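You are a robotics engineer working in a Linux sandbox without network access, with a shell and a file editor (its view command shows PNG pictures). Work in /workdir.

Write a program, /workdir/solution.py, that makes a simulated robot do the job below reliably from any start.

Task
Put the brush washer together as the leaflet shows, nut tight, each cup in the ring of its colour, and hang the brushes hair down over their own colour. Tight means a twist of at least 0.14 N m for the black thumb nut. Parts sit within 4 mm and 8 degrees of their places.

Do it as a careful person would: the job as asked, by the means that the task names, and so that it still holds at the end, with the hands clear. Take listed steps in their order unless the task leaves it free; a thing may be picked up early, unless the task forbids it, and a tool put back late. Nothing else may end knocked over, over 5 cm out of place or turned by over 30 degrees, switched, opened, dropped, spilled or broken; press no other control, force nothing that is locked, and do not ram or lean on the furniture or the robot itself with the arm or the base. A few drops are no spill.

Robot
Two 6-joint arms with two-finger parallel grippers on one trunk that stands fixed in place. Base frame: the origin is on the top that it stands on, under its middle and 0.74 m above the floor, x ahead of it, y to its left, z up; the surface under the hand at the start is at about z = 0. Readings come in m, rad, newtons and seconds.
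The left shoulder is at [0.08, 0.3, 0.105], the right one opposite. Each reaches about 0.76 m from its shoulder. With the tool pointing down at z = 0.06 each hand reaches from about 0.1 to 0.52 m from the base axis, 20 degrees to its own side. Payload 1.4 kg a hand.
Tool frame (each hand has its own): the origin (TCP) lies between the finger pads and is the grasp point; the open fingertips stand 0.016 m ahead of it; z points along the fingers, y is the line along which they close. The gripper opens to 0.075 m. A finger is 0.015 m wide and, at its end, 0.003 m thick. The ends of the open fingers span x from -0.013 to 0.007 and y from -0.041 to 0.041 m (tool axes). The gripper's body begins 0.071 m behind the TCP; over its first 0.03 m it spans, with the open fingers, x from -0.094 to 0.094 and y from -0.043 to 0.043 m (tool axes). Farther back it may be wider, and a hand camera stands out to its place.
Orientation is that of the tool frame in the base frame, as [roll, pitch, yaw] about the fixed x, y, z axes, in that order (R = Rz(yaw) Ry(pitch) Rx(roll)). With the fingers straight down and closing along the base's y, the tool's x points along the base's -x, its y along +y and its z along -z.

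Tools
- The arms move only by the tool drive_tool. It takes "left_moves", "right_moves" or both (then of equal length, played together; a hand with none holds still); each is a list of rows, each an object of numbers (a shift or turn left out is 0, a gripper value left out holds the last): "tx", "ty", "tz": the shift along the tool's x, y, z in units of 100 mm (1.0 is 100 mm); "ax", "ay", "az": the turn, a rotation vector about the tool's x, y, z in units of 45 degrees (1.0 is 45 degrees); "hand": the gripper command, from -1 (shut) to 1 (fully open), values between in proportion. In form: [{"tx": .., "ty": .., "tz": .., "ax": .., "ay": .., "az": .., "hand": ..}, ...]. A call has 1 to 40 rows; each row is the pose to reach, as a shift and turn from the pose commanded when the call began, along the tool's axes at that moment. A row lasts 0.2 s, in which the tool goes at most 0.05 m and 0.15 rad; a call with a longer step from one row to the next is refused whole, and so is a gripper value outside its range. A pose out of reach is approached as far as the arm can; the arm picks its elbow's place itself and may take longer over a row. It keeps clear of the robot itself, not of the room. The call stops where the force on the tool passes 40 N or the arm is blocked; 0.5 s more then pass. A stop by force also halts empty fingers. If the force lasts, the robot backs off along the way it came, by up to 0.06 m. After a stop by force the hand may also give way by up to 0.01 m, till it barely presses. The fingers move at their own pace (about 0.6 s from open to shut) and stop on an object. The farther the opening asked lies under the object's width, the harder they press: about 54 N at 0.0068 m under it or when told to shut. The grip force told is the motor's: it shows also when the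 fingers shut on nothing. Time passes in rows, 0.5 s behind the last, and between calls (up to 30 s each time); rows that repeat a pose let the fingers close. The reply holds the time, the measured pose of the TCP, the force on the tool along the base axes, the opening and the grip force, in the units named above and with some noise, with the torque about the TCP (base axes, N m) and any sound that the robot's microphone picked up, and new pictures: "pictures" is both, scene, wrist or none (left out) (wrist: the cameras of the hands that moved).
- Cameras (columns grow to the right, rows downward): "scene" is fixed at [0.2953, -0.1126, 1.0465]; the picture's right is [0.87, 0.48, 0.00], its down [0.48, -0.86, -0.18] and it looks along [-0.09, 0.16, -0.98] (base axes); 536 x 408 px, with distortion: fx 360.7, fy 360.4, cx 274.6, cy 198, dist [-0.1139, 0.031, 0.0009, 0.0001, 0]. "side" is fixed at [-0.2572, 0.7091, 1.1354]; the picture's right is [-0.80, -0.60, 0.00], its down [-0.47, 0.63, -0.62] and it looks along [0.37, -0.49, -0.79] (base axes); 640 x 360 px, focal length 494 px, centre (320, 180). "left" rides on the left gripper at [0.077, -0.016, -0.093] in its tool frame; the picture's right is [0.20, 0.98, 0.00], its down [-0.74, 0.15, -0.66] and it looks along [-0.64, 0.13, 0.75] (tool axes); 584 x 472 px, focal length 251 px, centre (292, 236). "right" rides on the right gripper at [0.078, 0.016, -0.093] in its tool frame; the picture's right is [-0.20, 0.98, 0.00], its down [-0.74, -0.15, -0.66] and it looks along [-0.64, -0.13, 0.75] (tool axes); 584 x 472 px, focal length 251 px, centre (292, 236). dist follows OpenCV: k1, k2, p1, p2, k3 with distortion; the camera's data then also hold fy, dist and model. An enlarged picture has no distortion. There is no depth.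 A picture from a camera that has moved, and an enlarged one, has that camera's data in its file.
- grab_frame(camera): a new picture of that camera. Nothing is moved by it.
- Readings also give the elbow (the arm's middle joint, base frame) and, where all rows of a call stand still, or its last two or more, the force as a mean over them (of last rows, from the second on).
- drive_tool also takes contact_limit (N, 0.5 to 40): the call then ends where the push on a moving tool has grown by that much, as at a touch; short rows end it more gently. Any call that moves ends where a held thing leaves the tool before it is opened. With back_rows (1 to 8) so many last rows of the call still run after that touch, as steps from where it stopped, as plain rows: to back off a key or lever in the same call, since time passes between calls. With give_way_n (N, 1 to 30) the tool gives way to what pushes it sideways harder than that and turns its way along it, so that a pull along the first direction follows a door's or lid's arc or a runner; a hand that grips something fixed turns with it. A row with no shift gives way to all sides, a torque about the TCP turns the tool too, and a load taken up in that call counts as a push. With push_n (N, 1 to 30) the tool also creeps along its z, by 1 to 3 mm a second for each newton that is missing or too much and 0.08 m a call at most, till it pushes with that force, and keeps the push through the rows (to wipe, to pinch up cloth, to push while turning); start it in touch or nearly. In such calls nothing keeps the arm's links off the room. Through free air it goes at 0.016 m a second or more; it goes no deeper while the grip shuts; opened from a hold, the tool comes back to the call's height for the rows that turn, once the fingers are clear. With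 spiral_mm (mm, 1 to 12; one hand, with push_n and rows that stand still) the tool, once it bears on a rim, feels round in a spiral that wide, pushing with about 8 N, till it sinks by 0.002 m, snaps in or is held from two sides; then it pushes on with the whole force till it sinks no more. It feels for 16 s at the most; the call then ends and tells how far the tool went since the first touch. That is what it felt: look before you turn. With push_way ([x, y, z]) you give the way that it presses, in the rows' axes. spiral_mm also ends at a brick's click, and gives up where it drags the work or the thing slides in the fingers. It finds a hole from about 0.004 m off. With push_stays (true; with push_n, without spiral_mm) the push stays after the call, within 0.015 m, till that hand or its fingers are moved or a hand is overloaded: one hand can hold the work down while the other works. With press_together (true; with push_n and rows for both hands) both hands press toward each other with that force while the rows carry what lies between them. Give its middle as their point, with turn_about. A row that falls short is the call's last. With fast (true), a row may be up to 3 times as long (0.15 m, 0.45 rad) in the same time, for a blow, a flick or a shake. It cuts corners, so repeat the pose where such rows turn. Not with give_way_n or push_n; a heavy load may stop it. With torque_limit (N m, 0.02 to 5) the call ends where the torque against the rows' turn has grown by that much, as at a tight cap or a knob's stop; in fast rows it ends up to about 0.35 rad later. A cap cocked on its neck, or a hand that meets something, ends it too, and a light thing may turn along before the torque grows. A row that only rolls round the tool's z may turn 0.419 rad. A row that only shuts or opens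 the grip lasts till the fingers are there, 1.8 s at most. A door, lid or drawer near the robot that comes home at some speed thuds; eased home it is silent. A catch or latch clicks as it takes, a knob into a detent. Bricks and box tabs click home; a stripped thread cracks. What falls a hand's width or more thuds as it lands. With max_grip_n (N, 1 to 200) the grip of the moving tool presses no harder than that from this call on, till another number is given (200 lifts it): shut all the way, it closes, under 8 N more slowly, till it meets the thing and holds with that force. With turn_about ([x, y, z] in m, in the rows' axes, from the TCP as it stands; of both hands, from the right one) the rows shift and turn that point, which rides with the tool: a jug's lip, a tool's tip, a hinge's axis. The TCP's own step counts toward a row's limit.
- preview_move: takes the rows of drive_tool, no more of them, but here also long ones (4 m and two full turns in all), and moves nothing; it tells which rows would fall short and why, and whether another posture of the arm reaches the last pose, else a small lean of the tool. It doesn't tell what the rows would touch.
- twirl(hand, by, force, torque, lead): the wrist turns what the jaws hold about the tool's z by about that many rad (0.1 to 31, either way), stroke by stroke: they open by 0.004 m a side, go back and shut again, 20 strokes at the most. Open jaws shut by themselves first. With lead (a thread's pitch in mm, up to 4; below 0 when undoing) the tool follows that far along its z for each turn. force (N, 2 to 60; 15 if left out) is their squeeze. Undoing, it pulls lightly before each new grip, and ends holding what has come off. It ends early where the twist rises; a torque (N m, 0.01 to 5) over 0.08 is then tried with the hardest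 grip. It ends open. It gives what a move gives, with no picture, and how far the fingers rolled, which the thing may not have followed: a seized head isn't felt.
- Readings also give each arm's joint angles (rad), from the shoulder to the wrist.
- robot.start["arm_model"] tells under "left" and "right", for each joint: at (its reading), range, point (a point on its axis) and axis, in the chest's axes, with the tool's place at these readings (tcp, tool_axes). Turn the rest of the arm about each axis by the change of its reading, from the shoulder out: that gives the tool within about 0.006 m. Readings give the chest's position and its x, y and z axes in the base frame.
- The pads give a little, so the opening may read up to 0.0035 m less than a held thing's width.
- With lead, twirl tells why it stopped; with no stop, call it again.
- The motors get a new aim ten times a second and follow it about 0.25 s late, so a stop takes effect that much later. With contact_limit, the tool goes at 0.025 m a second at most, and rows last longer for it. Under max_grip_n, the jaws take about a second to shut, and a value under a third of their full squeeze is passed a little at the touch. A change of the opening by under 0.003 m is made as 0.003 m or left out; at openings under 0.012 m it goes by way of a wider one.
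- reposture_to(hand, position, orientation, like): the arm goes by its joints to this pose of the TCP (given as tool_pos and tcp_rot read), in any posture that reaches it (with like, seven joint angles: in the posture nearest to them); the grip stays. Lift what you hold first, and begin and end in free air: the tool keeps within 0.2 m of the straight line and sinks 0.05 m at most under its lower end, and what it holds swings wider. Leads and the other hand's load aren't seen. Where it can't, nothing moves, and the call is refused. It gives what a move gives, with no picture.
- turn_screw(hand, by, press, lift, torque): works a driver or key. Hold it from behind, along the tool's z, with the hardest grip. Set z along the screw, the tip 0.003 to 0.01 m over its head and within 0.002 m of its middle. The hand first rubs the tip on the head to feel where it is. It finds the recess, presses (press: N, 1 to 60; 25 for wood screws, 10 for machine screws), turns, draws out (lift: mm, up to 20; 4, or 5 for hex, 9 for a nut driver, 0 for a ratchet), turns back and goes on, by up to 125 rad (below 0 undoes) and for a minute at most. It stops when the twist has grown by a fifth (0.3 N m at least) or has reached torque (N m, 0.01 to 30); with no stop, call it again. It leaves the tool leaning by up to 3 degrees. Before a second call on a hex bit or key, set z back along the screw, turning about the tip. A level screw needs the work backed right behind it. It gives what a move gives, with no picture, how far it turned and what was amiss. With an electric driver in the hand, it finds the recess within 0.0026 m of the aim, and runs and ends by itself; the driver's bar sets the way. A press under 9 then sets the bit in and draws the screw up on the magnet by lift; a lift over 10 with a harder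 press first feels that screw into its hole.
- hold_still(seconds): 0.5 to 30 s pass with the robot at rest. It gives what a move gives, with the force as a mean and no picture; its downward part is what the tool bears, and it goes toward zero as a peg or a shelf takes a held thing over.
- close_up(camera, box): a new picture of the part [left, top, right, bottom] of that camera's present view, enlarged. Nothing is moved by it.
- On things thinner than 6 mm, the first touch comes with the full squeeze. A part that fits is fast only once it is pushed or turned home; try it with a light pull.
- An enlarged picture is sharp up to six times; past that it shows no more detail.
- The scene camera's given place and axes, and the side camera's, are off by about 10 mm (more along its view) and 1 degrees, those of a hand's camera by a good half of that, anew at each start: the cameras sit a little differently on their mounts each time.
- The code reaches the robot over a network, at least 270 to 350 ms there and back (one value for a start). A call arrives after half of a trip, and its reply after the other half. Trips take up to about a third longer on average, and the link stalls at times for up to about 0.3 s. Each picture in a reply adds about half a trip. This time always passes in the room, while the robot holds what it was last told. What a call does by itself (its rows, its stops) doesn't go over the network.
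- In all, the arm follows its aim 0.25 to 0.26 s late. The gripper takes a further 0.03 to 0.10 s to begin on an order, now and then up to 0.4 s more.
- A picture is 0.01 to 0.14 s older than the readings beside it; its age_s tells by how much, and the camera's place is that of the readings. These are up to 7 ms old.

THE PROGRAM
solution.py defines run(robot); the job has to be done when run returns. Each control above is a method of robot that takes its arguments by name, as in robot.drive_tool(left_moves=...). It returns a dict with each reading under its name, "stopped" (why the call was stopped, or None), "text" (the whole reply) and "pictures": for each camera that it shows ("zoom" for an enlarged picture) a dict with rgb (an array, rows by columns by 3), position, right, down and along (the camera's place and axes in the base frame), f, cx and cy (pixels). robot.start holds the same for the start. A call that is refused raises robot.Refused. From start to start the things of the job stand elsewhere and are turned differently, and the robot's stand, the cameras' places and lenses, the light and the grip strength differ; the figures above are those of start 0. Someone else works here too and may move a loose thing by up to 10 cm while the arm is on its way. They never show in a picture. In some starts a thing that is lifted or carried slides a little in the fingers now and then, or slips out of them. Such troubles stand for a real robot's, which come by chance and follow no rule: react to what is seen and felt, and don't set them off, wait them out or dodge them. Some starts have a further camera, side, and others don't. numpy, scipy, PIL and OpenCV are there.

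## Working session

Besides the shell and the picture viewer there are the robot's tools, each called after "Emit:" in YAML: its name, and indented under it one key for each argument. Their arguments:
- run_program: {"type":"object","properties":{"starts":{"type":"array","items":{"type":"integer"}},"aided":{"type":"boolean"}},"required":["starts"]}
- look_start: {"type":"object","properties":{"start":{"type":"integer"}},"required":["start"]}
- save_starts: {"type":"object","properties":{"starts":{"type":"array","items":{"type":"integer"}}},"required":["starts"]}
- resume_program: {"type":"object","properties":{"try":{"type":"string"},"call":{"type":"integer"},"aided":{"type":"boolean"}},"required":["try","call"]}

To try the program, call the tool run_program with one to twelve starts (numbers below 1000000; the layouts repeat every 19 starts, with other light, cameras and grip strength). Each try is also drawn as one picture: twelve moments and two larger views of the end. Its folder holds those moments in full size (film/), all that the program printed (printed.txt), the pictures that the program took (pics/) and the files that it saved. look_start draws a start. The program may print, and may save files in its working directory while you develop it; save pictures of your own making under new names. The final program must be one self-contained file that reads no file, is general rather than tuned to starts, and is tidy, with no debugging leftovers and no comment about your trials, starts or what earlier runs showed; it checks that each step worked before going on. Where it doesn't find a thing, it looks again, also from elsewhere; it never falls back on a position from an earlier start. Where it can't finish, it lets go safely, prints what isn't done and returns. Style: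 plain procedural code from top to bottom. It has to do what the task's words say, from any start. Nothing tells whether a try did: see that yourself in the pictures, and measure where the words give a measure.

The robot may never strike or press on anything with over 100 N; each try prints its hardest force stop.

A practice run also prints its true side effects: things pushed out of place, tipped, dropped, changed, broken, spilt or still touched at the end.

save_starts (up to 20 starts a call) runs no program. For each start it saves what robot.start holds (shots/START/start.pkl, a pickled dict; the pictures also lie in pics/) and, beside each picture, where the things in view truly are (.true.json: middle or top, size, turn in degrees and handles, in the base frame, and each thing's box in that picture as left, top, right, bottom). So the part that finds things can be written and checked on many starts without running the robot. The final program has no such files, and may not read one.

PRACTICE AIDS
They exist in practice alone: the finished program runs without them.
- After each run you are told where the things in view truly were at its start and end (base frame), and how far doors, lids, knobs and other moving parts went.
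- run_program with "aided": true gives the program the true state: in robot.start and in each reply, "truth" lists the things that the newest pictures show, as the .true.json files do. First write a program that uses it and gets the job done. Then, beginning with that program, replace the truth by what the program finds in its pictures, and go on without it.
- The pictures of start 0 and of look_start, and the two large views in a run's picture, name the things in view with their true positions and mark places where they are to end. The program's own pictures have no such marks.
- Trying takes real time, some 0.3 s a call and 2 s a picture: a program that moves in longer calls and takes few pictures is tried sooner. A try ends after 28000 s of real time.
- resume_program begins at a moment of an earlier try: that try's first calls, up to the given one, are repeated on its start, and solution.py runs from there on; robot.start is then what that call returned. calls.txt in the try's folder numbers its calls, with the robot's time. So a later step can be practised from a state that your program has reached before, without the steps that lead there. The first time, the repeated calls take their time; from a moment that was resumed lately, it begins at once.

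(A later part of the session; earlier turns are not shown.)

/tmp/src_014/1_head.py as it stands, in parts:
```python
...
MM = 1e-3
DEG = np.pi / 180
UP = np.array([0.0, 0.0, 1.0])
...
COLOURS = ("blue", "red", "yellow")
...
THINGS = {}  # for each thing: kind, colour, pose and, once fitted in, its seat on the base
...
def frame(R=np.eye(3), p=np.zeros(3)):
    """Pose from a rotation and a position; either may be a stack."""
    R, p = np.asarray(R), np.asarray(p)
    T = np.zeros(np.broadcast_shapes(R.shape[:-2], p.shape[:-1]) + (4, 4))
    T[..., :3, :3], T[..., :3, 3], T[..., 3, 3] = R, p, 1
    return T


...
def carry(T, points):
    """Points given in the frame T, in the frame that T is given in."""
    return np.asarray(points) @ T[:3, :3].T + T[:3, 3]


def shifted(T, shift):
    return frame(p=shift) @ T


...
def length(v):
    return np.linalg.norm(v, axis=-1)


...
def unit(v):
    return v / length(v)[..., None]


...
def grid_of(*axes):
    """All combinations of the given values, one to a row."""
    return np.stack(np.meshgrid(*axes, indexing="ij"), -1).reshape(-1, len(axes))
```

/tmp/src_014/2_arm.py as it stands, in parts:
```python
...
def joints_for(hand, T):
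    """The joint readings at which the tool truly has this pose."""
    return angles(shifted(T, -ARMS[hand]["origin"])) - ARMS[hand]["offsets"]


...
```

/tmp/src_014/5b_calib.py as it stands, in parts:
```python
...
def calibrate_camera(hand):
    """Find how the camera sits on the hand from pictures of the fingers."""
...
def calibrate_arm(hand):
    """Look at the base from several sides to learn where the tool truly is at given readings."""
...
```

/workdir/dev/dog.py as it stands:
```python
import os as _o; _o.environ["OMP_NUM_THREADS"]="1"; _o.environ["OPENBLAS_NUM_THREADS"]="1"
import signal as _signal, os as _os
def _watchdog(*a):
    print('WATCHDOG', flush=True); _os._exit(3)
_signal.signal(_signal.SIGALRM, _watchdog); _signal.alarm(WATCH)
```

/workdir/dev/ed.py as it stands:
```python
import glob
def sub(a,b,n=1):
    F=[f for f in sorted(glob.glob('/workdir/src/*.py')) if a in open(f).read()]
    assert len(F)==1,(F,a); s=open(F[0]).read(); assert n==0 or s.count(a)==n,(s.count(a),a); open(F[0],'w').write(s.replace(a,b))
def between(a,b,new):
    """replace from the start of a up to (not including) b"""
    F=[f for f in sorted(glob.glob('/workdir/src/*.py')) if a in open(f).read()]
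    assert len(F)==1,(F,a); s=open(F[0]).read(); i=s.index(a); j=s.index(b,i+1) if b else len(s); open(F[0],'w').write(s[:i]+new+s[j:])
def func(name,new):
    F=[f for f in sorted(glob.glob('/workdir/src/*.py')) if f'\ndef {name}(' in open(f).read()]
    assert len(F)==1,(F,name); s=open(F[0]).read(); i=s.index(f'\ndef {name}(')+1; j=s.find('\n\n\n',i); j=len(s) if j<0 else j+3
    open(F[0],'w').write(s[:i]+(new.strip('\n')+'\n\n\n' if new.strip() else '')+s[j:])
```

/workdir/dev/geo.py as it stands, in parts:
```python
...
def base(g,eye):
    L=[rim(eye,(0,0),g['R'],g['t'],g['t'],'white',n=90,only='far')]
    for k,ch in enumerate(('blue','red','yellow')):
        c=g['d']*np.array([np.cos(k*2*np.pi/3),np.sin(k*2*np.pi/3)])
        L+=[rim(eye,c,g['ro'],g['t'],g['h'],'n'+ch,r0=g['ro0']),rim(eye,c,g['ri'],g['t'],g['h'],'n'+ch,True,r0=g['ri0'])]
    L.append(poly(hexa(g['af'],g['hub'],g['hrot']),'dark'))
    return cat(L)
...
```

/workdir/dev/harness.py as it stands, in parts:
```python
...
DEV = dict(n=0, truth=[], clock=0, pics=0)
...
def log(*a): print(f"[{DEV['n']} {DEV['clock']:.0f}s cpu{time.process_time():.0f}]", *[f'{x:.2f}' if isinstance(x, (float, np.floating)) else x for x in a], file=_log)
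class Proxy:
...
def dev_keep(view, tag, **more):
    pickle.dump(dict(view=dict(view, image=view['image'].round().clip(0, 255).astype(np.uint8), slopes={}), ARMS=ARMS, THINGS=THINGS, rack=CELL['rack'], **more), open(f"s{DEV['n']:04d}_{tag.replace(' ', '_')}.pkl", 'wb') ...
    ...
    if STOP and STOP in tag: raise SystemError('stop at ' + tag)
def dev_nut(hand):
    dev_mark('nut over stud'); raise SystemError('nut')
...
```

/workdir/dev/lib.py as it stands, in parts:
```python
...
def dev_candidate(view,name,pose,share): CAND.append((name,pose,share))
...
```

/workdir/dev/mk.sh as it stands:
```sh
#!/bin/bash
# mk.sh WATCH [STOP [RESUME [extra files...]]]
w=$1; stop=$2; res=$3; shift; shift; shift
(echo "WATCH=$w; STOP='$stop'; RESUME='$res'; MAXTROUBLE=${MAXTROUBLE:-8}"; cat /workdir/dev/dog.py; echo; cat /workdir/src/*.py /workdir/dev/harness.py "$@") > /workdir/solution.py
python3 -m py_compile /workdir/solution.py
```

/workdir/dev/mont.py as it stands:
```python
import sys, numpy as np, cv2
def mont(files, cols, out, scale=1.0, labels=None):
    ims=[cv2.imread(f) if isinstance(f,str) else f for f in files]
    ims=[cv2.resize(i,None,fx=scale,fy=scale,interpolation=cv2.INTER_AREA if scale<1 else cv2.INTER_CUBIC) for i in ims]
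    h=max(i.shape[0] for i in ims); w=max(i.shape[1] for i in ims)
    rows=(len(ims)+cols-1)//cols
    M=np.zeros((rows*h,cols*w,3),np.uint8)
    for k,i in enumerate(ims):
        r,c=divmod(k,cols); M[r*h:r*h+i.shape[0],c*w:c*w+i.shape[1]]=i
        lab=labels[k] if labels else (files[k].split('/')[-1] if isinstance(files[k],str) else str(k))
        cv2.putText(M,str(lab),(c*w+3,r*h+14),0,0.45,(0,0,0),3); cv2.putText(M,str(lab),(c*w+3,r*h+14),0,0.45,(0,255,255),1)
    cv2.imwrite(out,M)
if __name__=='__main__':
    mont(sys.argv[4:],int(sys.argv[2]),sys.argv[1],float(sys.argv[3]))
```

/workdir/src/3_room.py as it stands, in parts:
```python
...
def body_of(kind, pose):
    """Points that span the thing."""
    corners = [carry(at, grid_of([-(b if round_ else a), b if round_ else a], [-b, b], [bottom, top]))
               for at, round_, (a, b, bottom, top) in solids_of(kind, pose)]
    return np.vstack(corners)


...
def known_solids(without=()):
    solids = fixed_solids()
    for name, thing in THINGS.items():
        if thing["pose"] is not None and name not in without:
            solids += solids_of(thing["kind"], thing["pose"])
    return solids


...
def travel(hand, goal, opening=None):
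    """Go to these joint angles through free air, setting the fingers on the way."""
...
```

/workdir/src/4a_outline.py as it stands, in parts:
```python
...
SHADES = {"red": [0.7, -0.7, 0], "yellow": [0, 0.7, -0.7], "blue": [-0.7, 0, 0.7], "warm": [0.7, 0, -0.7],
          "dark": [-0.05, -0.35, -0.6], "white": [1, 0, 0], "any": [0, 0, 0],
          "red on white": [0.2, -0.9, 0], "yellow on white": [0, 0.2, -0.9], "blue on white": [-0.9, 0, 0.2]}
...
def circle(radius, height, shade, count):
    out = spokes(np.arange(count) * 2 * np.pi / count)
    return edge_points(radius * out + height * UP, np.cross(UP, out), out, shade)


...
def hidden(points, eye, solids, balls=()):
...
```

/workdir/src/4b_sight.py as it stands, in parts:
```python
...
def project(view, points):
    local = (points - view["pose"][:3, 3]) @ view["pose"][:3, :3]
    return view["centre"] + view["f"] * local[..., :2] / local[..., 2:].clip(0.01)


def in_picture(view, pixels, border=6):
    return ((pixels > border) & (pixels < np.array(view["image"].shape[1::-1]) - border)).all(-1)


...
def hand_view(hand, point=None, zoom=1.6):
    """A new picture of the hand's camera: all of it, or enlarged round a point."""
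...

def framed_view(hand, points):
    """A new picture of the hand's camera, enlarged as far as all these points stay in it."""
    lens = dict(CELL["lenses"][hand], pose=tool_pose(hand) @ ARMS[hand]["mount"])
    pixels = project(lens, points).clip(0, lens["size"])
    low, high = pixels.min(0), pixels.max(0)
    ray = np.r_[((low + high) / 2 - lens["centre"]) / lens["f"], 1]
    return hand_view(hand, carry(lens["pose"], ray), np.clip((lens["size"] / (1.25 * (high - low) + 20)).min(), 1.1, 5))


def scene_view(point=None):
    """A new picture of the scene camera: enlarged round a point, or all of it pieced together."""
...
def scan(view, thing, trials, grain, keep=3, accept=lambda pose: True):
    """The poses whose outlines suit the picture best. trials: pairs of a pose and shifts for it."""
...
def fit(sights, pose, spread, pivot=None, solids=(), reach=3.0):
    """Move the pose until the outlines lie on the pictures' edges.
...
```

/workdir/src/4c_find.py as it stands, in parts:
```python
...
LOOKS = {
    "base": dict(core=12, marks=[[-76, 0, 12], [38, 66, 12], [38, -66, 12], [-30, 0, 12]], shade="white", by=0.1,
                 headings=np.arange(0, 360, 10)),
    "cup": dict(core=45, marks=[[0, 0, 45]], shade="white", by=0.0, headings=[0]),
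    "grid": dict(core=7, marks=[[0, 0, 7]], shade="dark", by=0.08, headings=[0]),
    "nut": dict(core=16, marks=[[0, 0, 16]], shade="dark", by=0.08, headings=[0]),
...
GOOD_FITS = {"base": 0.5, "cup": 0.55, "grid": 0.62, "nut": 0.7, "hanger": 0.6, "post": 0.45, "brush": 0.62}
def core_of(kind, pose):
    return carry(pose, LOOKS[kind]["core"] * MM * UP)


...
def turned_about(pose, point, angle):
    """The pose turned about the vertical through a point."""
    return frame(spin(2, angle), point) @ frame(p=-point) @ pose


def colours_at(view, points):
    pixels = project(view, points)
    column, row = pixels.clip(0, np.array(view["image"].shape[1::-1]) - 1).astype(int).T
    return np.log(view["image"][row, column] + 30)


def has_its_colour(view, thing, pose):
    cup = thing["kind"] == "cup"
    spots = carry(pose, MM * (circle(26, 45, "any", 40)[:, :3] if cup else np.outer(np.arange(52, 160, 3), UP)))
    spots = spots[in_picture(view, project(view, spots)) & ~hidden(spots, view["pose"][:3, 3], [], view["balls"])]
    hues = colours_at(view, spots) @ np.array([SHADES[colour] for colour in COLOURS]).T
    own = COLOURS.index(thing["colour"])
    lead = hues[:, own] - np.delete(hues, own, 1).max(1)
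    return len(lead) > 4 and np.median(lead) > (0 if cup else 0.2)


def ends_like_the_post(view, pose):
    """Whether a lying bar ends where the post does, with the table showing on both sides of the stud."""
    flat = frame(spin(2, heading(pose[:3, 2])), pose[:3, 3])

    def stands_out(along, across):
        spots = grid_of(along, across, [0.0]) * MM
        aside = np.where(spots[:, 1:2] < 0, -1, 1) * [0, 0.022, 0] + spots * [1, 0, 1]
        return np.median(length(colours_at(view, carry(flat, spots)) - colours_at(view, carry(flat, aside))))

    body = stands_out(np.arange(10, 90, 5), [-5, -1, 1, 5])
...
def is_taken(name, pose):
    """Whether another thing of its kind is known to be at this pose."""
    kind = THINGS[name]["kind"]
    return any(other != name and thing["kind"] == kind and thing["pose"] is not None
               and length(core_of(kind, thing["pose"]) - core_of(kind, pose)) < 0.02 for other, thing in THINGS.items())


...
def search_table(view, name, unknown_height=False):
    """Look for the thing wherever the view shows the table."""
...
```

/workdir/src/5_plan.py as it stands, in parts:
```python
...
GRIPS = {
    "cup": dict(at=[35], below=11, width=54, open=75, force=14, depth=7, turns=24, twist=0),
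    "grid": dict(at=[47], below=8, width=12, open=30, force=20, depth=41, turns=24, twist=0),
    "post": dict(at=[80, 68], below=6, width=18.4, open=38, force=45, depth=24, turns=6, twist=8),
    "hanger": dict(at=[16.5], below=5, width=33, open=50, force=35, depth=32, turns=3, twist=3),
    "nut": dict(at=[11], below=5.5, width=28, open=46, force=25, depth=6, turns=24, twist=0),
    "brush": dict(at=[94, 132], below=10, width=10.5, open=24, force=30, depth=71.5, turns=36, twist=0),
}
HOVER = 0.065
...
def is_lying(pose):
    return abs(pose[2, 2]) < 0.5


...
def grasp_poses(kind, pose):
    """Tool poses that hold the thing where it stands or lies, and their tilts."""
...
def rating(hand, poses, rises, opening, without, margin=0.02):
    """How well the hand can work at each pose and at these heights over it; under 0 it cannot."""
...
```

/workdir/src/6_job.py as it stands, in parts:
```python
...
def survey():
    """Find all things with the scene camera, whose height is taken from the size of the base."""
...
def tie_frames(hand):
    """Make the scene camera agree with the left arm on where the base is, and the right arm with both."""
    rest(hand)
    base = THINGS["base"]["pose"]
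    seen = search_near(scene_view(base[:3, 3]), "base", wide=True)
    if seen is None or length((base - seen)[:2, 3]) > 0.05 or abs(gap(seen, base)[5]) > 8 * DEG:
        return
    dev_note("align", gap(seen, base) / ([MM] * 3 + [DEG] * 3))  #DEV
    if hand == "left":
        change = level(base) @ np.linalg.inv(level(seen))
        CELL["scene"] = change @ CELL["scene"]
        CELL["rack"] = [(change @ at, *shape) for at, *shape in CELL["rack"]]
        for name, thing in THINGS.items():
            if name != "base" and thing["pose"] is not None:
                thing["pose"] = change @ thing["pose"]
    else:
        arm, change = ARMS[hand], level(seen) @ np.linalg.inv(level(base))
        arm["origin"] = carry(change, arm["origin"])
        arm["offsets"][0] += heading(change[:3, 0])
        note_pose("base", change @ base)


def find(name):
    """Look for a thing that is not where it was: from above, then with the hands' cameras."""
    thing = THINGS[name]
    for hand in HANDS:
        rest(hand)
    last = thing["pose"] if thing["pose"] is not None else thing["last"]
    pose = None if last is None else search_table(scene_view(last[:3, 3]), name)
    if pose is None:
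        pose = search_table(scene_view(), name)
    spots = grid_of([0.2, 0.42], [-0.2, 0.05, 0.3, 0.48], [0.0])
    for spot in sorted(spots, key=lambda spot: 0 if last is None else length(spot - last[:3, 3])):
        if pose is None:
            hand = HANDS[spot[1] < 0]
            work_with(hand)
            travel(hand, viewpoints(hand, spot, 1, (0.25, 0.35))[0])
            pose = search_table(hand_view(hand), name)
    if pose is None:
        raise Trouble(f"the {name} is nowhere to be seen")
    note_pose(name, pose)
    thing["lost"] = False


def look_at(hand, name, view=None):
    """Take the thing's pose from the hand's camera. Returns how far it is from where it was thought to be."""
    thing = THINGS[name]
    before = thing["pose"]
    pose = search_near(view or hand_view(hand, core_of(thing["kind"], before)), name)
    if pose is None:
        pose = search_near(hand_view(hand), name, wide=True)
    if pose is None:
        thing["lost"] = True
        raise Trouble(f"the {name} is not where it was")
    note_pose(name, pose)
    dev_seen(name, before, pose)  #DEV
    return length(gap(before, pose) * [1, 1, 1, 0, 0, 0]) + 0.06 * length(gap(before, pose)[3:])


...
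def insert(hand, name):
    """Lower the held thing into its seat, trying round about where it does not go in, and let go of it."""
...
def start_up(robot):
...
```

```bash
cd /workdir; cat > /tmp/e.py <<'EOF'
import sys; sys.path.insert(0,'/workdir/dev')
from ed import *
sub('"brush": dict(at=[94, 132], below=10,','"brush": dict(at=[94, 132], below=7,')
func('search_near','''
def search_near(view, name, loose=False):
    """Look for the thing where it should be. loose: the camera's place is known only roughly."""
    kind, pose = THINGS[name]["kind"], THINGS[name]["pose"]
    oriented = len(LOOKS[kind]["headings"]) > 1
    steps = np.arange(-0.02, 0.0201, 0.002)
    trials = [(turned_about(pose, core_of(kind, pose), turn * DEG), grid_of(steps, steps, [0.0]))
              for turn in ([0, -4, 4] if oriented else [0])]
    play = 5 if loose else 2.5 if is_lying(pose) else 1
    return search(view, name, trials, 0.002, [6, 6, play, 0.2 * play, 0.2 * play, 5 * oriented], pose)
''')
func('search','''
def search(view, name, trials, grain, spread, guess=None):
    """Where the thing is in this view, going by trial poses and a guess; None if it isn't seen."""
    thing = THINGS[name]
    kind = thing["kind"]

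    def possible(pose):
        from_above = abs(unit(view["pose"][:3, 3] - pose[:3, 3]) @ pose[:3, 2]) < 0.5 and guess is None
        return not is_taken(name, pose) and (kind != "post" or not from_above or ends_like_the_post(view, pose))

    def starts():
        yield from [] if guess is None else [guess]
        nearby = grid_of(np.arange(-6, 7), np.arange(-6, 7), [0]) * grain * 0.6
        twins = sum(other["kind"] == kind for other in THINGS.values())
        for pose in scan(view, thing, trials, grain, 3 + twins, possible):
            yield scan(view, thing, [(pose, nearby)], grain, 1)[0]

    best = (GOOD_FITS[kind], None)
    for start in starts():
        pivot = frame(p=core_of(kind, start))
        pose, share = fit([(view, thing)], start, spread, pivot, known_solids([name]), reach=1.5 * grain / MM)
        dev_candidate(view, name, pose, share)  #DEV
        if share > best[0] and possible(pose) and has_its_colour(view, thing, pose):
            best = (share + 0.08 * (start is guess), pose)
        if best[0] > 0.85:
            break
    return best[1]
''')
func('has_its_colour','''
def has_its_colour(view, thing, pose):
    """Whether a cup's rim or a brush's handle is of the right colour, or the post's shaft evenly grey."""
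    kind = thing["kind"]
    if kind not in ("cup", "brush", "post"):
        return True
    heights = np.arange(52, 160, 3) if kind == "brush" else np.arange(10, 90, 3)
    spots = carry(pose, MM * (circle(26, 45, "any", 40)[:, :3] if kind == "cup" else np.outer(heights, UP)))
    spots = spots[in_picture(view, project(view, spots)) & ~hidden(spots, view["pose"][:3, 3], [], view["balls"])]
    if len(spots) < 5:
        return False
    colours = colours_at(view, spots)
    hues = colours @ np.array([SHADES[colour] for colour in COLOURS]).T
    if kind == "post":
        dev_post(np.percentile(np.abs(hues).max(1), 75), np.percentile(length(np.diff(colours, axis=0)), 75))  #DEV
        return np.percentile(np.abs(hues).max(1), 75) < 0.3 and np.percentile(length(np.diff(colours, axis=0)), 75) < 0.2
    own = COLOURS.index(thing["colour"])
    return np.median(hues[:, own] - np.delete(hues, own, 1).max(1)) > (0 if kind == "cup" else 0.2)
''')
sub('''    if pose is None:
        pose = search_near(hand_view(hand), name, wide=True)
''','')
sub('search_near(scene_view(base[:3, 3]), "base", wide=True)','search_table(scene_view(base[:3, 3]), "base")')
sub('pose = search_near(view or hand_view(hand, core_of(thing["kind"], before)), name)',
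    'margin = grid_of([-0.02, 0.02], [-0.02, 0.02], [0.0])[:, None]\n    pose = search_near(view or framed_view(hand, np.vstack(body_of(thing["kind"], before) + margin), 2), name)')
sub('''def framed_view(hand, points):''','''def framed_view(hand, points, most=5):''')
sub('''(1.25 * (high - low) + 20)).min(), 1.1, 5))''','''(1.25 * (high - low) + 20)).min(), 1.1, most))''')
EOF
python3 /tmp/e.py
cat >> dev/lib.py <<'EOF'
POST=[]
def dev_post(*a): POST.append(np.round(a,2))
EOF
sed -i 's/^def dev_nut(hand):/def dev_post(*a): print("   post colour", np.round(a, 2).tolist(), file=open("cands.txt", "a"))\ndef dev_nut(hand):/' dev/harness.py
cat > /tmp/coll.py <<'EOF'
def run(robot):
    robot = Proxy(robot)
    try:
        start_up(robot); survey(); hand = 'left'; calibrate_camera(hand); calibrate_arm(hand); tie_frames(hand)
        rng = np.random.default_rng(int(abs(robot.start['left_tool_pos'][2]) * 1e4))
        for name in ['post'] * 5 + ['first blue brush', 'second yellow brush', 'first red brush', 'nut']:
            th = THINGS[name]
            if th['pose'] is None: continue
            poses, tilts = grasp_poses(th['kind'], th['pose']); sc = rating(hand, poses, (0, .025, HOVER), .04, [name])
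            ok = np.flatnonzero(sc > 0)
            if not len(ok): continue
            k = rng.choice(ok)
            try: travel(hand, joints_for(hand, shifted(poses[k], HOVER * UP)), GRIPS[th['kind']]['open'] * MM)
            except Trouble as t: log(t); continue
            margin = grid_of([-0.02, 0.02], [-0.02, 0.02], [0.0])[:, None]
            v = framed_view(hand, np.vstack(body_of(th['kind'], th['pose']) + margin), 2)
            dev_keep(v, 'hover', name=name, truth=DEV['truth'], tilt=tilts[k])
    except Exception: log(traceback.format_exc()); print(traceback.format_exc()[-600:])
EOF
dev/mk.sh 900 "" "" /tmp/coll.py
```

```text
(no output)
```

Emit:
run_program:
  starts: [2,4,5,7,8,13]
  aided: true

```text
start 2: the program ran to its end; ended at 126 s after 47 calls; force stops 0; side effects: none; picture: runs/021_start2/film.png
truly, at the start (base frame, m): brush washer base middle [0.331, 0.112, 0.018], turned -91.0 degrees; blue rinsing cup middle [0.09, 0.039, 0.023], turned -96.0 degrees; rinsing grid middle [0.208, -0.177, 0.027], turned 0.0 degrees; blue ringed brush middle [0.215, 0.317, 0.022], turned -89.0 degrees; blue ringed brush middle [0.214, 0.41, 0.022], turned -89.0 degrees; red rinsing cup middle [0.391, -0.074, 0.023], turned -22.0 degrees; rinsing grid middle [0.283, -0.078, 0.027], turned -179.0 degrees; red ringed brush middle [0.216, 0.255, 0.022], turned -89.0 degrees; red ringed brush middle [0.214, 0.379, 0.022], turned -89.0 degrees; yellow rinsing cup middle [0.195, -0.034, 0.023], turned -111.0 degrees; rinsing grid middle [0.475, -0.129, 0.027], turned 77.0 degrees; yellow ringed brush middle [0.216, 0.286, 0.022], turned -89.0 degrees; yellow ringed brush middle [0.215, 0.348, 0.022], turned -89.0 degrees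; hexagonal post middle [0.482, 0.143, 0.008], turned 99.0 degrees; three-armed hanger middle [0.522, 0.389, 0.01], turned 167.0 degrees; black thumb nut middle [0.326, -0.145, 0.008], turned -120.0 degrees
truly, at the end (base frame, m): brush washer base middle [0.331, 0.112, 0.018], turned -91.0 degrees; blue rinsing cup middle [0.09, 0.039, 0.023], turned -96.0 degrees; rinsing grid middle [0.208, -0.177, 0.027], turned 0.0 degrees; blue ringed brush middle [0.215, 0.317, 0.022], turned -89.0 degrees; blue ringed brush middle [0.214, 0.41, 0.022], turned -89.0 degrees; red rinsing cup middle [0.391, -0.074, 0.023], turned -22.0 degrees; rinsing grid middle [0.283, -0.078, 0.027], turned -179.0 degrees; red ringed brush middle [0.216, 0.255, 0.022], turned -89.0 degrees; red ringed brush middle [0.214, 0.379, 0.022], turned -89.0 degrees; yellow rinsing cup middle [0.195, -0.034, 0.023], turned -111.0 degrees; rinsing grid middle [0.475, -0.129, 0.027], turned 77.0 degrees; yellow ringed brush middle [0.216, 0.286, 0.022], turned -89.0 degrees; yellow ringed brush middle [0.215, 0.348, 0.022], turned -89.0 degrees; hexagonal post middle [0.482, 0.143, 0.008], turned 99.0 degrees; three-armed hanger middle [0.522, 0.389, 0.01], turned 167.0 degrees; black thumb nut middle [0.326, -0.145, 0.008], turned -120.0 degrees

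start 4: the program ran to its end; ended at 120 s after 46 calls; force stops 0; side effects: none; picture: runs/021_start4/film.png
truly, at the start (base frame, m): brush washer base middle [0.281, 0.055, 0.018], turned -95.0 degrees; blue rinsing cup middle [0.113, 0.013, 0.023], turned 81.0 degrees; rinsing grid middle [0.436, -0.271, 0.027], turned -43.0 degrees; blue ringed brush middle [0.232, 0.265, 0.022], turned -79.0 degrees; blue ringed brush middle [0.213, 0.356, 0.022], turned -79.0 degrees; red rinsing cup middle [0.369, -0.177, 0.023], turned -93.0 degrees; rinsing grid middle [0.281, -0.134, 0.027], turned 133.0 degrees; red ringed brush middle [0.244, 0.204, 0.022], turned -79.0 degrees; red ringed brush middle [0.22, 0.326, 0.022], turned -79.0 degrees; yellow rinsing cup middle [0.074, -0.085, 0.023], turned 157.0 degrees; rinsing grid middle [0.141, -0.232, 0.027], turned -61.0 degrees; yellow ringed brush middle [0.238, 0.234, 0.022], turned -79.0 degrees; yellow ringed brush middle [0.226, 0.295, 0.022], turned -79.0 degrees; hexagonal post middle [0.423, 0.063, 0.008], turned 102.0 degrees; three-armed hanger middle [0.442, 0.334, 0.01], turned -67.0 degrees; black thumb nut middle [0.455, -0.132, 0.008], turned 108.0 degrees
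truly, at the end (base frame, m): brush washer base middle [0.281, 0.055, 0.018], turned -95.0 degrees; blue rinsing cup middle [0.113, 0.013, 0.023], turned 81.0 degrees; rinsing grid middle [0.436, -0.271, 0.027], turned -43.0 degrees; blue ringed brush middle [0.232, 0.265, 0.022], turned -79.0 degrees; blue ringed brush middle [0.213, 0.356, 0.022], turned -79.0 degrees; red rinsing cup middle [0.369, -0.177, 0.023], turned -93.0 degrees; rinsing grid middle [0.281, -0.134, 0.027], turned 133.0 degrees; red ringed brush middle [0.244, 0.204, 0.022], turned -79.0 degrees; red ringed brush middle [0.22, 0.326, 0.022], turned -79.0 degrees; yellow rinsing cup middle [0.074, -0.085, 0.023], turned 157.0 degrees; rinsing grid middle [0.141, -0.232, 0.027], turned -61.0 degrees; yellow ringed brush middle [0.238, 0.234, 0.022], turned -79.0 degrees; yellow ringed brush middle [0.226, 0.295, 0.022], turned -79.0 degrees; hexagonal post middle [0.423, 0.063, 0.008], turned 102.0 degrees; three-armed hanger middle [0.442, 0.334, 0.01], turned -67.0 degrees; black thumb nut middle [0.455, -0.132, 0.008], turned 108.0 degrees

start 5: the program ran to its end; ended at 106 s after 48 calls; force stops 0; side effects: none; picture: runs/021_start5/film.png
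truly, at the start (base frame, m): brush washer base middle [0.279, 0.049, 0.018], turned -96.0 degrees; blue rinsing cup middle [0.197, -0.138, 0.023], turned -21.0 degrees; rinsing grid middle [0.133, 0.013, 0.027], turned -16.0 degrees; blue ringed brush middle [0.22, 0.253, 0.022], turned -96.0 degrees; blue ringed brush middle [0.229, 0.346, 0.022], turned -96.0 degrees; red rinsing cup middle [0.373, -0.11, 0.023], turned 16.0 degrees; rinsing grid middle [0.289, -0.116, 0.027], turned 122.0 degrees; red ringed brush middle [0.214, 0.191, 0.022], turned -96.0 degrees; red ringed brush middle [0.226, 0.315, 0.022], turned -96.0 degrees; yellow rinsing cup middle [0.126, 0.11, 0.023], turned 113.0 degrees; rinsing grid middle [0.423, -0.205, 0.027], turned 41.0 degrees; yellow ringed brush middle [0.217, 0.222, 0.022], turned -96.0 degrees; yellow ringed brush middle [0.223, 0.284, 0.022], turned -96.0 degrees; hexagonal post middle [0.43, 0.1, 0.008], turned 101.0 degrees; three-armed hanger middle [0.471, 0.343, 0.01], turned 63.0 degrees; black thumb nut middle [0.515, 0.214, 0.008], turned -105.0 degrees
truly, at the end (base frame, m): brush washer base middle [0.279, 0.049, 0.018], turned -96.0 degrees; blue rinsing cup middle [0.197, -0.138, 0.023], turned -21.0 degrees; rinsing grid middle [0.133, 0.013, 0.027], turned -16.0 degrees; blue ringed brush middle [0.22, 0.253, 0.022], turned -96.0 degrees; blue ringed brush middle [0.229, 0.346, 0.022], turned -96.0 degrees; red rinsing cup middle [0.373, -0.11, 0.023], turned 16.0 degrees; rinsing grid middle [0.289, -0.116, 0.027], turned 122.0 degrees; red ringed brush middle [0.214, 0.191, 0.022], turned -96.0 degrees; red ringed brush middle [0.226, 0.315, 0.022], turned -96.0 degrees; yellow rinsing cup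 middle [0.126, 0.11, 0.023], turned 113.0 degrees; rinsing grid middle [0.423, -0.205, 0.027], turned 41.0 degrees; yellow ringed brush middle [0.217, 0.222, 0.022], turned -96.0 degrees; yellow ringed brush middle [0.223, 0.284, 0.022], turned -96.0 degrees; hexagonal post middle [0.43, 0.1, 0.008], turned 101.0 degrees; three-armed hanger middle [0.471, 0.343, 0.01], turned 63.0 degrees; black thumb nut middle [0.515, 0.214, 0.008], turned -105.0 degrees

start 7: the program ran to its end; ended at 123 s after 45 calls; force stops 0; side effects: none; picture: runs/021_start7/film.png
truly, at the start (base frame, m): brush washer base middle [0.326, 0.193, 0.018], turned -87.0 degrees; blue rinsing cup middle [0.176, 0.102, 0.023], turned 146.0 degrees; rinsing grid middle [0.267, -0.066, 0.027], turned 8.0 degrees; blue ringed brush middle [0.212, 0.407, 0.022], turned -76.0 degrees; blue ringed brush middle [0.19, 0.497, 0.022], turned -76.0 degrees; red rinsing cup middle [0.355, 0.047, 0.023], turned 70.0 degrees; rinsing grid middle [0.369, -0.07, 0.027], turned 97.0 degrees; red ringed brush middle [0.227, 0.347, 0.022], turned -76.0 degrees; red ringed brush middle [0.198, 0.467, 0.022], turned -76.0 degrees; yellow rinsing cup middle [0.179, 0.0, 0.023], turned 94.0 degrees; rinsing grid middle [0.473, -0.061, 0.027], turned -87.0 degrees; yellow ringed brush middle [0.22, 0.377, 0.022], turned -76.0 degrees; yellow ringed brush middle [0.205, 0.437, 0.022], turned -76.0 degrees; hexagonal post middle [0.479, 0.222, 0.008], turned 112.0 degrees; three-armed hanger middle [0.6, 0.482, 0.01], turned -35.0 degrees; black thumb nut middle [0.467, 0.045, 0.008], turned -11.0 degrees
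truly, at the end (base frame, m): brush washer base middle [0.326, 0.193, 0.018], turned -87.0 degrees; blue rinsing cup middle [0.176, 0.102, 0.023], turned 146.0 degrees; rinsing grid middle [0.267, -0.066, 0.027], turned 8.0 degrees; blue ringed brush middle [0.212, 0.407, 0.022], turned -76.0 degrees; blue ringed brush middle [0.19, 0.497, 0.022], turned -76.0 degrees; red rinsing cup middle [0.355, 0.047, 0.023], turned 70.0 degrees; rinsing grid middle [0.369, -0.07, 0.027], turned 97.0 degrees; red ringed brush middle [0.227, 0.347, 0.022], turned -76.0 degrees; red ringed brush middle [0.198, 0.467, 0.022], turned -76.0 degrees; yellow rinsing cup middle [0.179, 0.0, 0.023], turned 94.0 degrees; rinsing grid middle [0.473, -0.061, 0.027], turned -87.0 degrees; yellow ringed brush middle [0.22, 0.377, 0.022], turned -76.0 degrees; yellow ringed brush middle [0.205, 0.437, 0.022], turned -76.0 degrees; hexagonal post middle [0.479, 0.222, 0.008], turned 112.0 degrees; three-armed hanger middle [0.6, 0.482, 0.01], turned -35.0 degrees; black thumb nut middle [0.467, 0.045, 0.008], turned -11.0 degrees

start 8: the program ran to its end; ended at 106 s after 47 calls; force stops 0; side effects: none; picture: runs/021_start8/film.png
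truly, at the start (base frame, m): brush washer base middle [0.325, 0.05, 0.018], turned -90.0 degrees; blue rinsing cup middle [0.096, 0.042, 0.023], turned -110.0 degrees; rinsing grid middle [0.176, -0.123, 0.027], turned -83.0 degrees; blue ringed brush middle [0.265, 0.267, 0.022], turned -99.0 degrees; blue ringed brush middle [0.28, 0.359, 0.022], turned -99.0 degrees; red rinsing cup middle [0.419, -0.163, 0.023], turned 177.0 degrees; rinsing grid middle [0.463, -0.066, 0.027], turned -154.0 degrees; red ringed brush middle [0.255, 0.206, 0.022], turned -99.0 degrees; red ringed brush middle [0.275, 0.328, 0.022], turned -99.0 degrees; yellow rinsing cup middle [0.326, -0.217, 0.023], turned 58.0 degrees; rinsing grid middle [0.461, -0.25, 0.027], turned 85.0 degrees; yellow ringed brush middle [0.26, 0.236, 0.022], turned -99.0 degrees; yellow ringed brush middle [0.27, 0.298, 0.022], turned -99.0 degrees; hexagonal post middle [0.49, 0.136, 0.008], turned 107.0 degrees; three-armed hanger middle [0.579, 0.31, 0.01], turned -97.0 degrees; black thumb nut middle [0.184, -0.011, 0.008], turned 109.0 degrees
truly, at the end (base frame, m): brush washer base middle [0.325, 0.05, 0.018], turned -90.0 degrees; blue rinsing cup middle [0.096, 0.042, 0.023], turned -110.0 degrees; rinsing grid middle [0.176, -0.123, 0.027], turned -83.0 degrees; blue ringed brush middle [0.265, 0.267, 0.022], turned -99.0 degrees; blue ringed brush middle [0.28, 0.359, 0.022], turned -99.0 degrees; red rinsing cup middle [0.419, -0.163, 0.023], turned 177.0 degrees; rinsing grid middle [0.463, -0.066, 0.027], turned -154.0 degrees; red ringed brush middle [0.255, 0.206, 0.022], turned -99.0 degrees; red ringed brush middle [0.275, 0.328, 0.022], turned -99.0 degrees; yellow rinsing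 cup middle [0.326, -0.217, 0.023], turned 58.0 degrees; rinsing grid middle [0.461, -0.25, 0.027], turned 85.0 degrees; yellow ringed brush middle [0.26, 0.236, 0.022], turned -99.0 degrees; yellow ringed brush middle [0.27, 0.298, 0.022], turned -99.0 degrees; hexagonal post middle [0.49, 0.136, 0.008], turned 107.0 degrees; three-armed hanger middle [0.579, 0.31, 0.01], turned -97.0 degrees; black thumb nut middle [0.184, -0.011, 0.008], turned 109.0 degrees

start 13: the program ran to its end; ended at 115 s after 43 calls; force stops 0; side effects: none; picture: runs/021_start13/film.png
truly, at the start (base frame, m): brush washer base middle [0.283, 0.056, 0.018], turned -86.0 degrees; blue rinsing cup middle [0.099, 0.026, 0.023], turned -92.0 degrees; rinsing grid middle [0.067, -0.106, 0.027], turned -157.0 degrees; blue ringed brush middle [0.229, 0.269, 0.022], turned -79.0 degrees; blue ringed brush middle [0.211, 0.361, 0.022], turned -79.0 degrees; red rinsing cup middle [0.403, -0.107, 0.023], turned 17.0 degrees; rinsing grid middle [0.222, -0.16, 0.027], turned 41.0 degrees; red ringed brush middle [0.241, 0.209, 0.022], turned -79.0 degrees; red ringed brush middle [0.217, 0.33, 0.022], turned -79.0 degrees; yellow rinsing cup middle [0.341, -0.237, 0.023], turned -180.0 degrees; rinsing grid middle [0.403, -0.328, 0.027], turned -102.0 degrees; yellow ringed brush middle [0.235, 0.239, 0.022], turned -79.0 degrees; yellow ringed brush middle [0.223, 0.3, 0.022], turned -79.0 degrees; hexagonal post middle [0.415, 0.023, 0.008], turned 86.0 degrees; three-armed hanger middle [0.44, 0.291, 0.01], turned 172.0 degrees; black thumb nut middle [0.202, -0.074, 0.008], turned 98.0 degrees
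truly, at the end (base frame, m): brush washer base middle [0.283, 0.056, 0.018], turned -86.0 degrees; blue rinsing cup middle [0.099, 0.026, 0.023], turned -92.0 degrees; rinsing grid middle [0.067, -0.106, 0.027], turned -157.0 degrees; blue ringed brush middle [0.229, 0.269, 0.022], turned -79.0 degrees; blue ringed brush middle [0.211, 0.361, 0.022], turned -79.0 degrees; red rinsing cup middle [0.403, -0.107, 0.023], turned 17.0 degrees; rinsing grid middle [0.222, -0.16, 0.027], turned 41.0 degrees; red ringed brush middle [0.241, 0.209, 0.022], turned -79.0 degrees; red ringed brush middle [0.217, 0.33, 0.022], turned -79.0 degrees; yellow rinsing cup middle [0.341, -0.237, 0.023], turned -180.0 degrees; rinsing grid middle [0.403, -0.328, 0.027], turned -102.0 degrees; yellow ringed brush middle [0.235, 0.239, 0.022], turned -79.0 degrees; yellow ringed brush middle [0.223, 0.3, 0.022], turned -79.0 degrees; hexagonal post middle [0.415, 0.023, 0.008], turned 86.0 degrees; three-armed hanger middle [0.44, 0.291, 0.01], turned 172.0 degrees; black thumb nut middle [0.202, -0.074, 0.008], turned 98.0 degrees
```

```bash
cd /workdir; ls; wc -l src/*.py; ls dev runs | head -80; cat dev/mk.sh
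```

```text
__pycache__
dev
pics
runs
shots
solution.py
src
start0
view
   95 src/1_head.py
  157 src/2_arm.py
  204 src/3_room.py
  233 src/4a_outline.py
  190 src/4b_sight.py
  197 src/4c_find.py
  155 src/5_plan.py
   96 src/5b_calib.py
  449 src/6_job.py
   16 src/7_run.py
 1792 total
dev:
base0.py
cal008.pkl
dog.py
e1.py
e2.py
e3.py
e4.py
e5.py
e6.py
ed.py
f1.py
f2.py
g1.py
g2.py
g3.py
g4.py
g5.py
g6.py
g7.py
g8.py
geo.py
harness.py
kin.py
lib.py
mk.sh
mock.py
mont.py
p1.py
p2.py
p3.py
p4.py
p5.py
r1.py
t1.py
v1.py
v2.py
v3.py
v4.py
v5.py
v6.py
w1.py
w2.py
w3.py

runs:
002_start0
003_start0
004_start0
005_start0
006_start0
007_start1
007_start12
007_start2
007_start3
007_start5
007_start7
008_start1
008_start12
008_start2
008_start3
008_start5
008_start7
009_start1
009_start2
010_start0
010_start1
010_start2
010_start3
010_start4
010_start5
010_start6
010_start7
010_start8
010_start9
011_start0
011_start1
012_start0
013_start0
014_start0
#!/bin/bash
# mk.sh WATCH [STOP [RESUME [extra files...]]]
w=$1; stop=$2; res=$3; shift; shift; shift
(echo "WATCH=$w; STOP='$stop'; RESUME='$res'; MAXTROUBLE=${MAXTROUBLE:-8}"; cat /workdir/dev/dog.py; echo; cat /workdir/src/*.py /workdir/dev/harness.py "$@") > /workdir/solution.py
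python3 -m py_compile /workdir/solution.py
```

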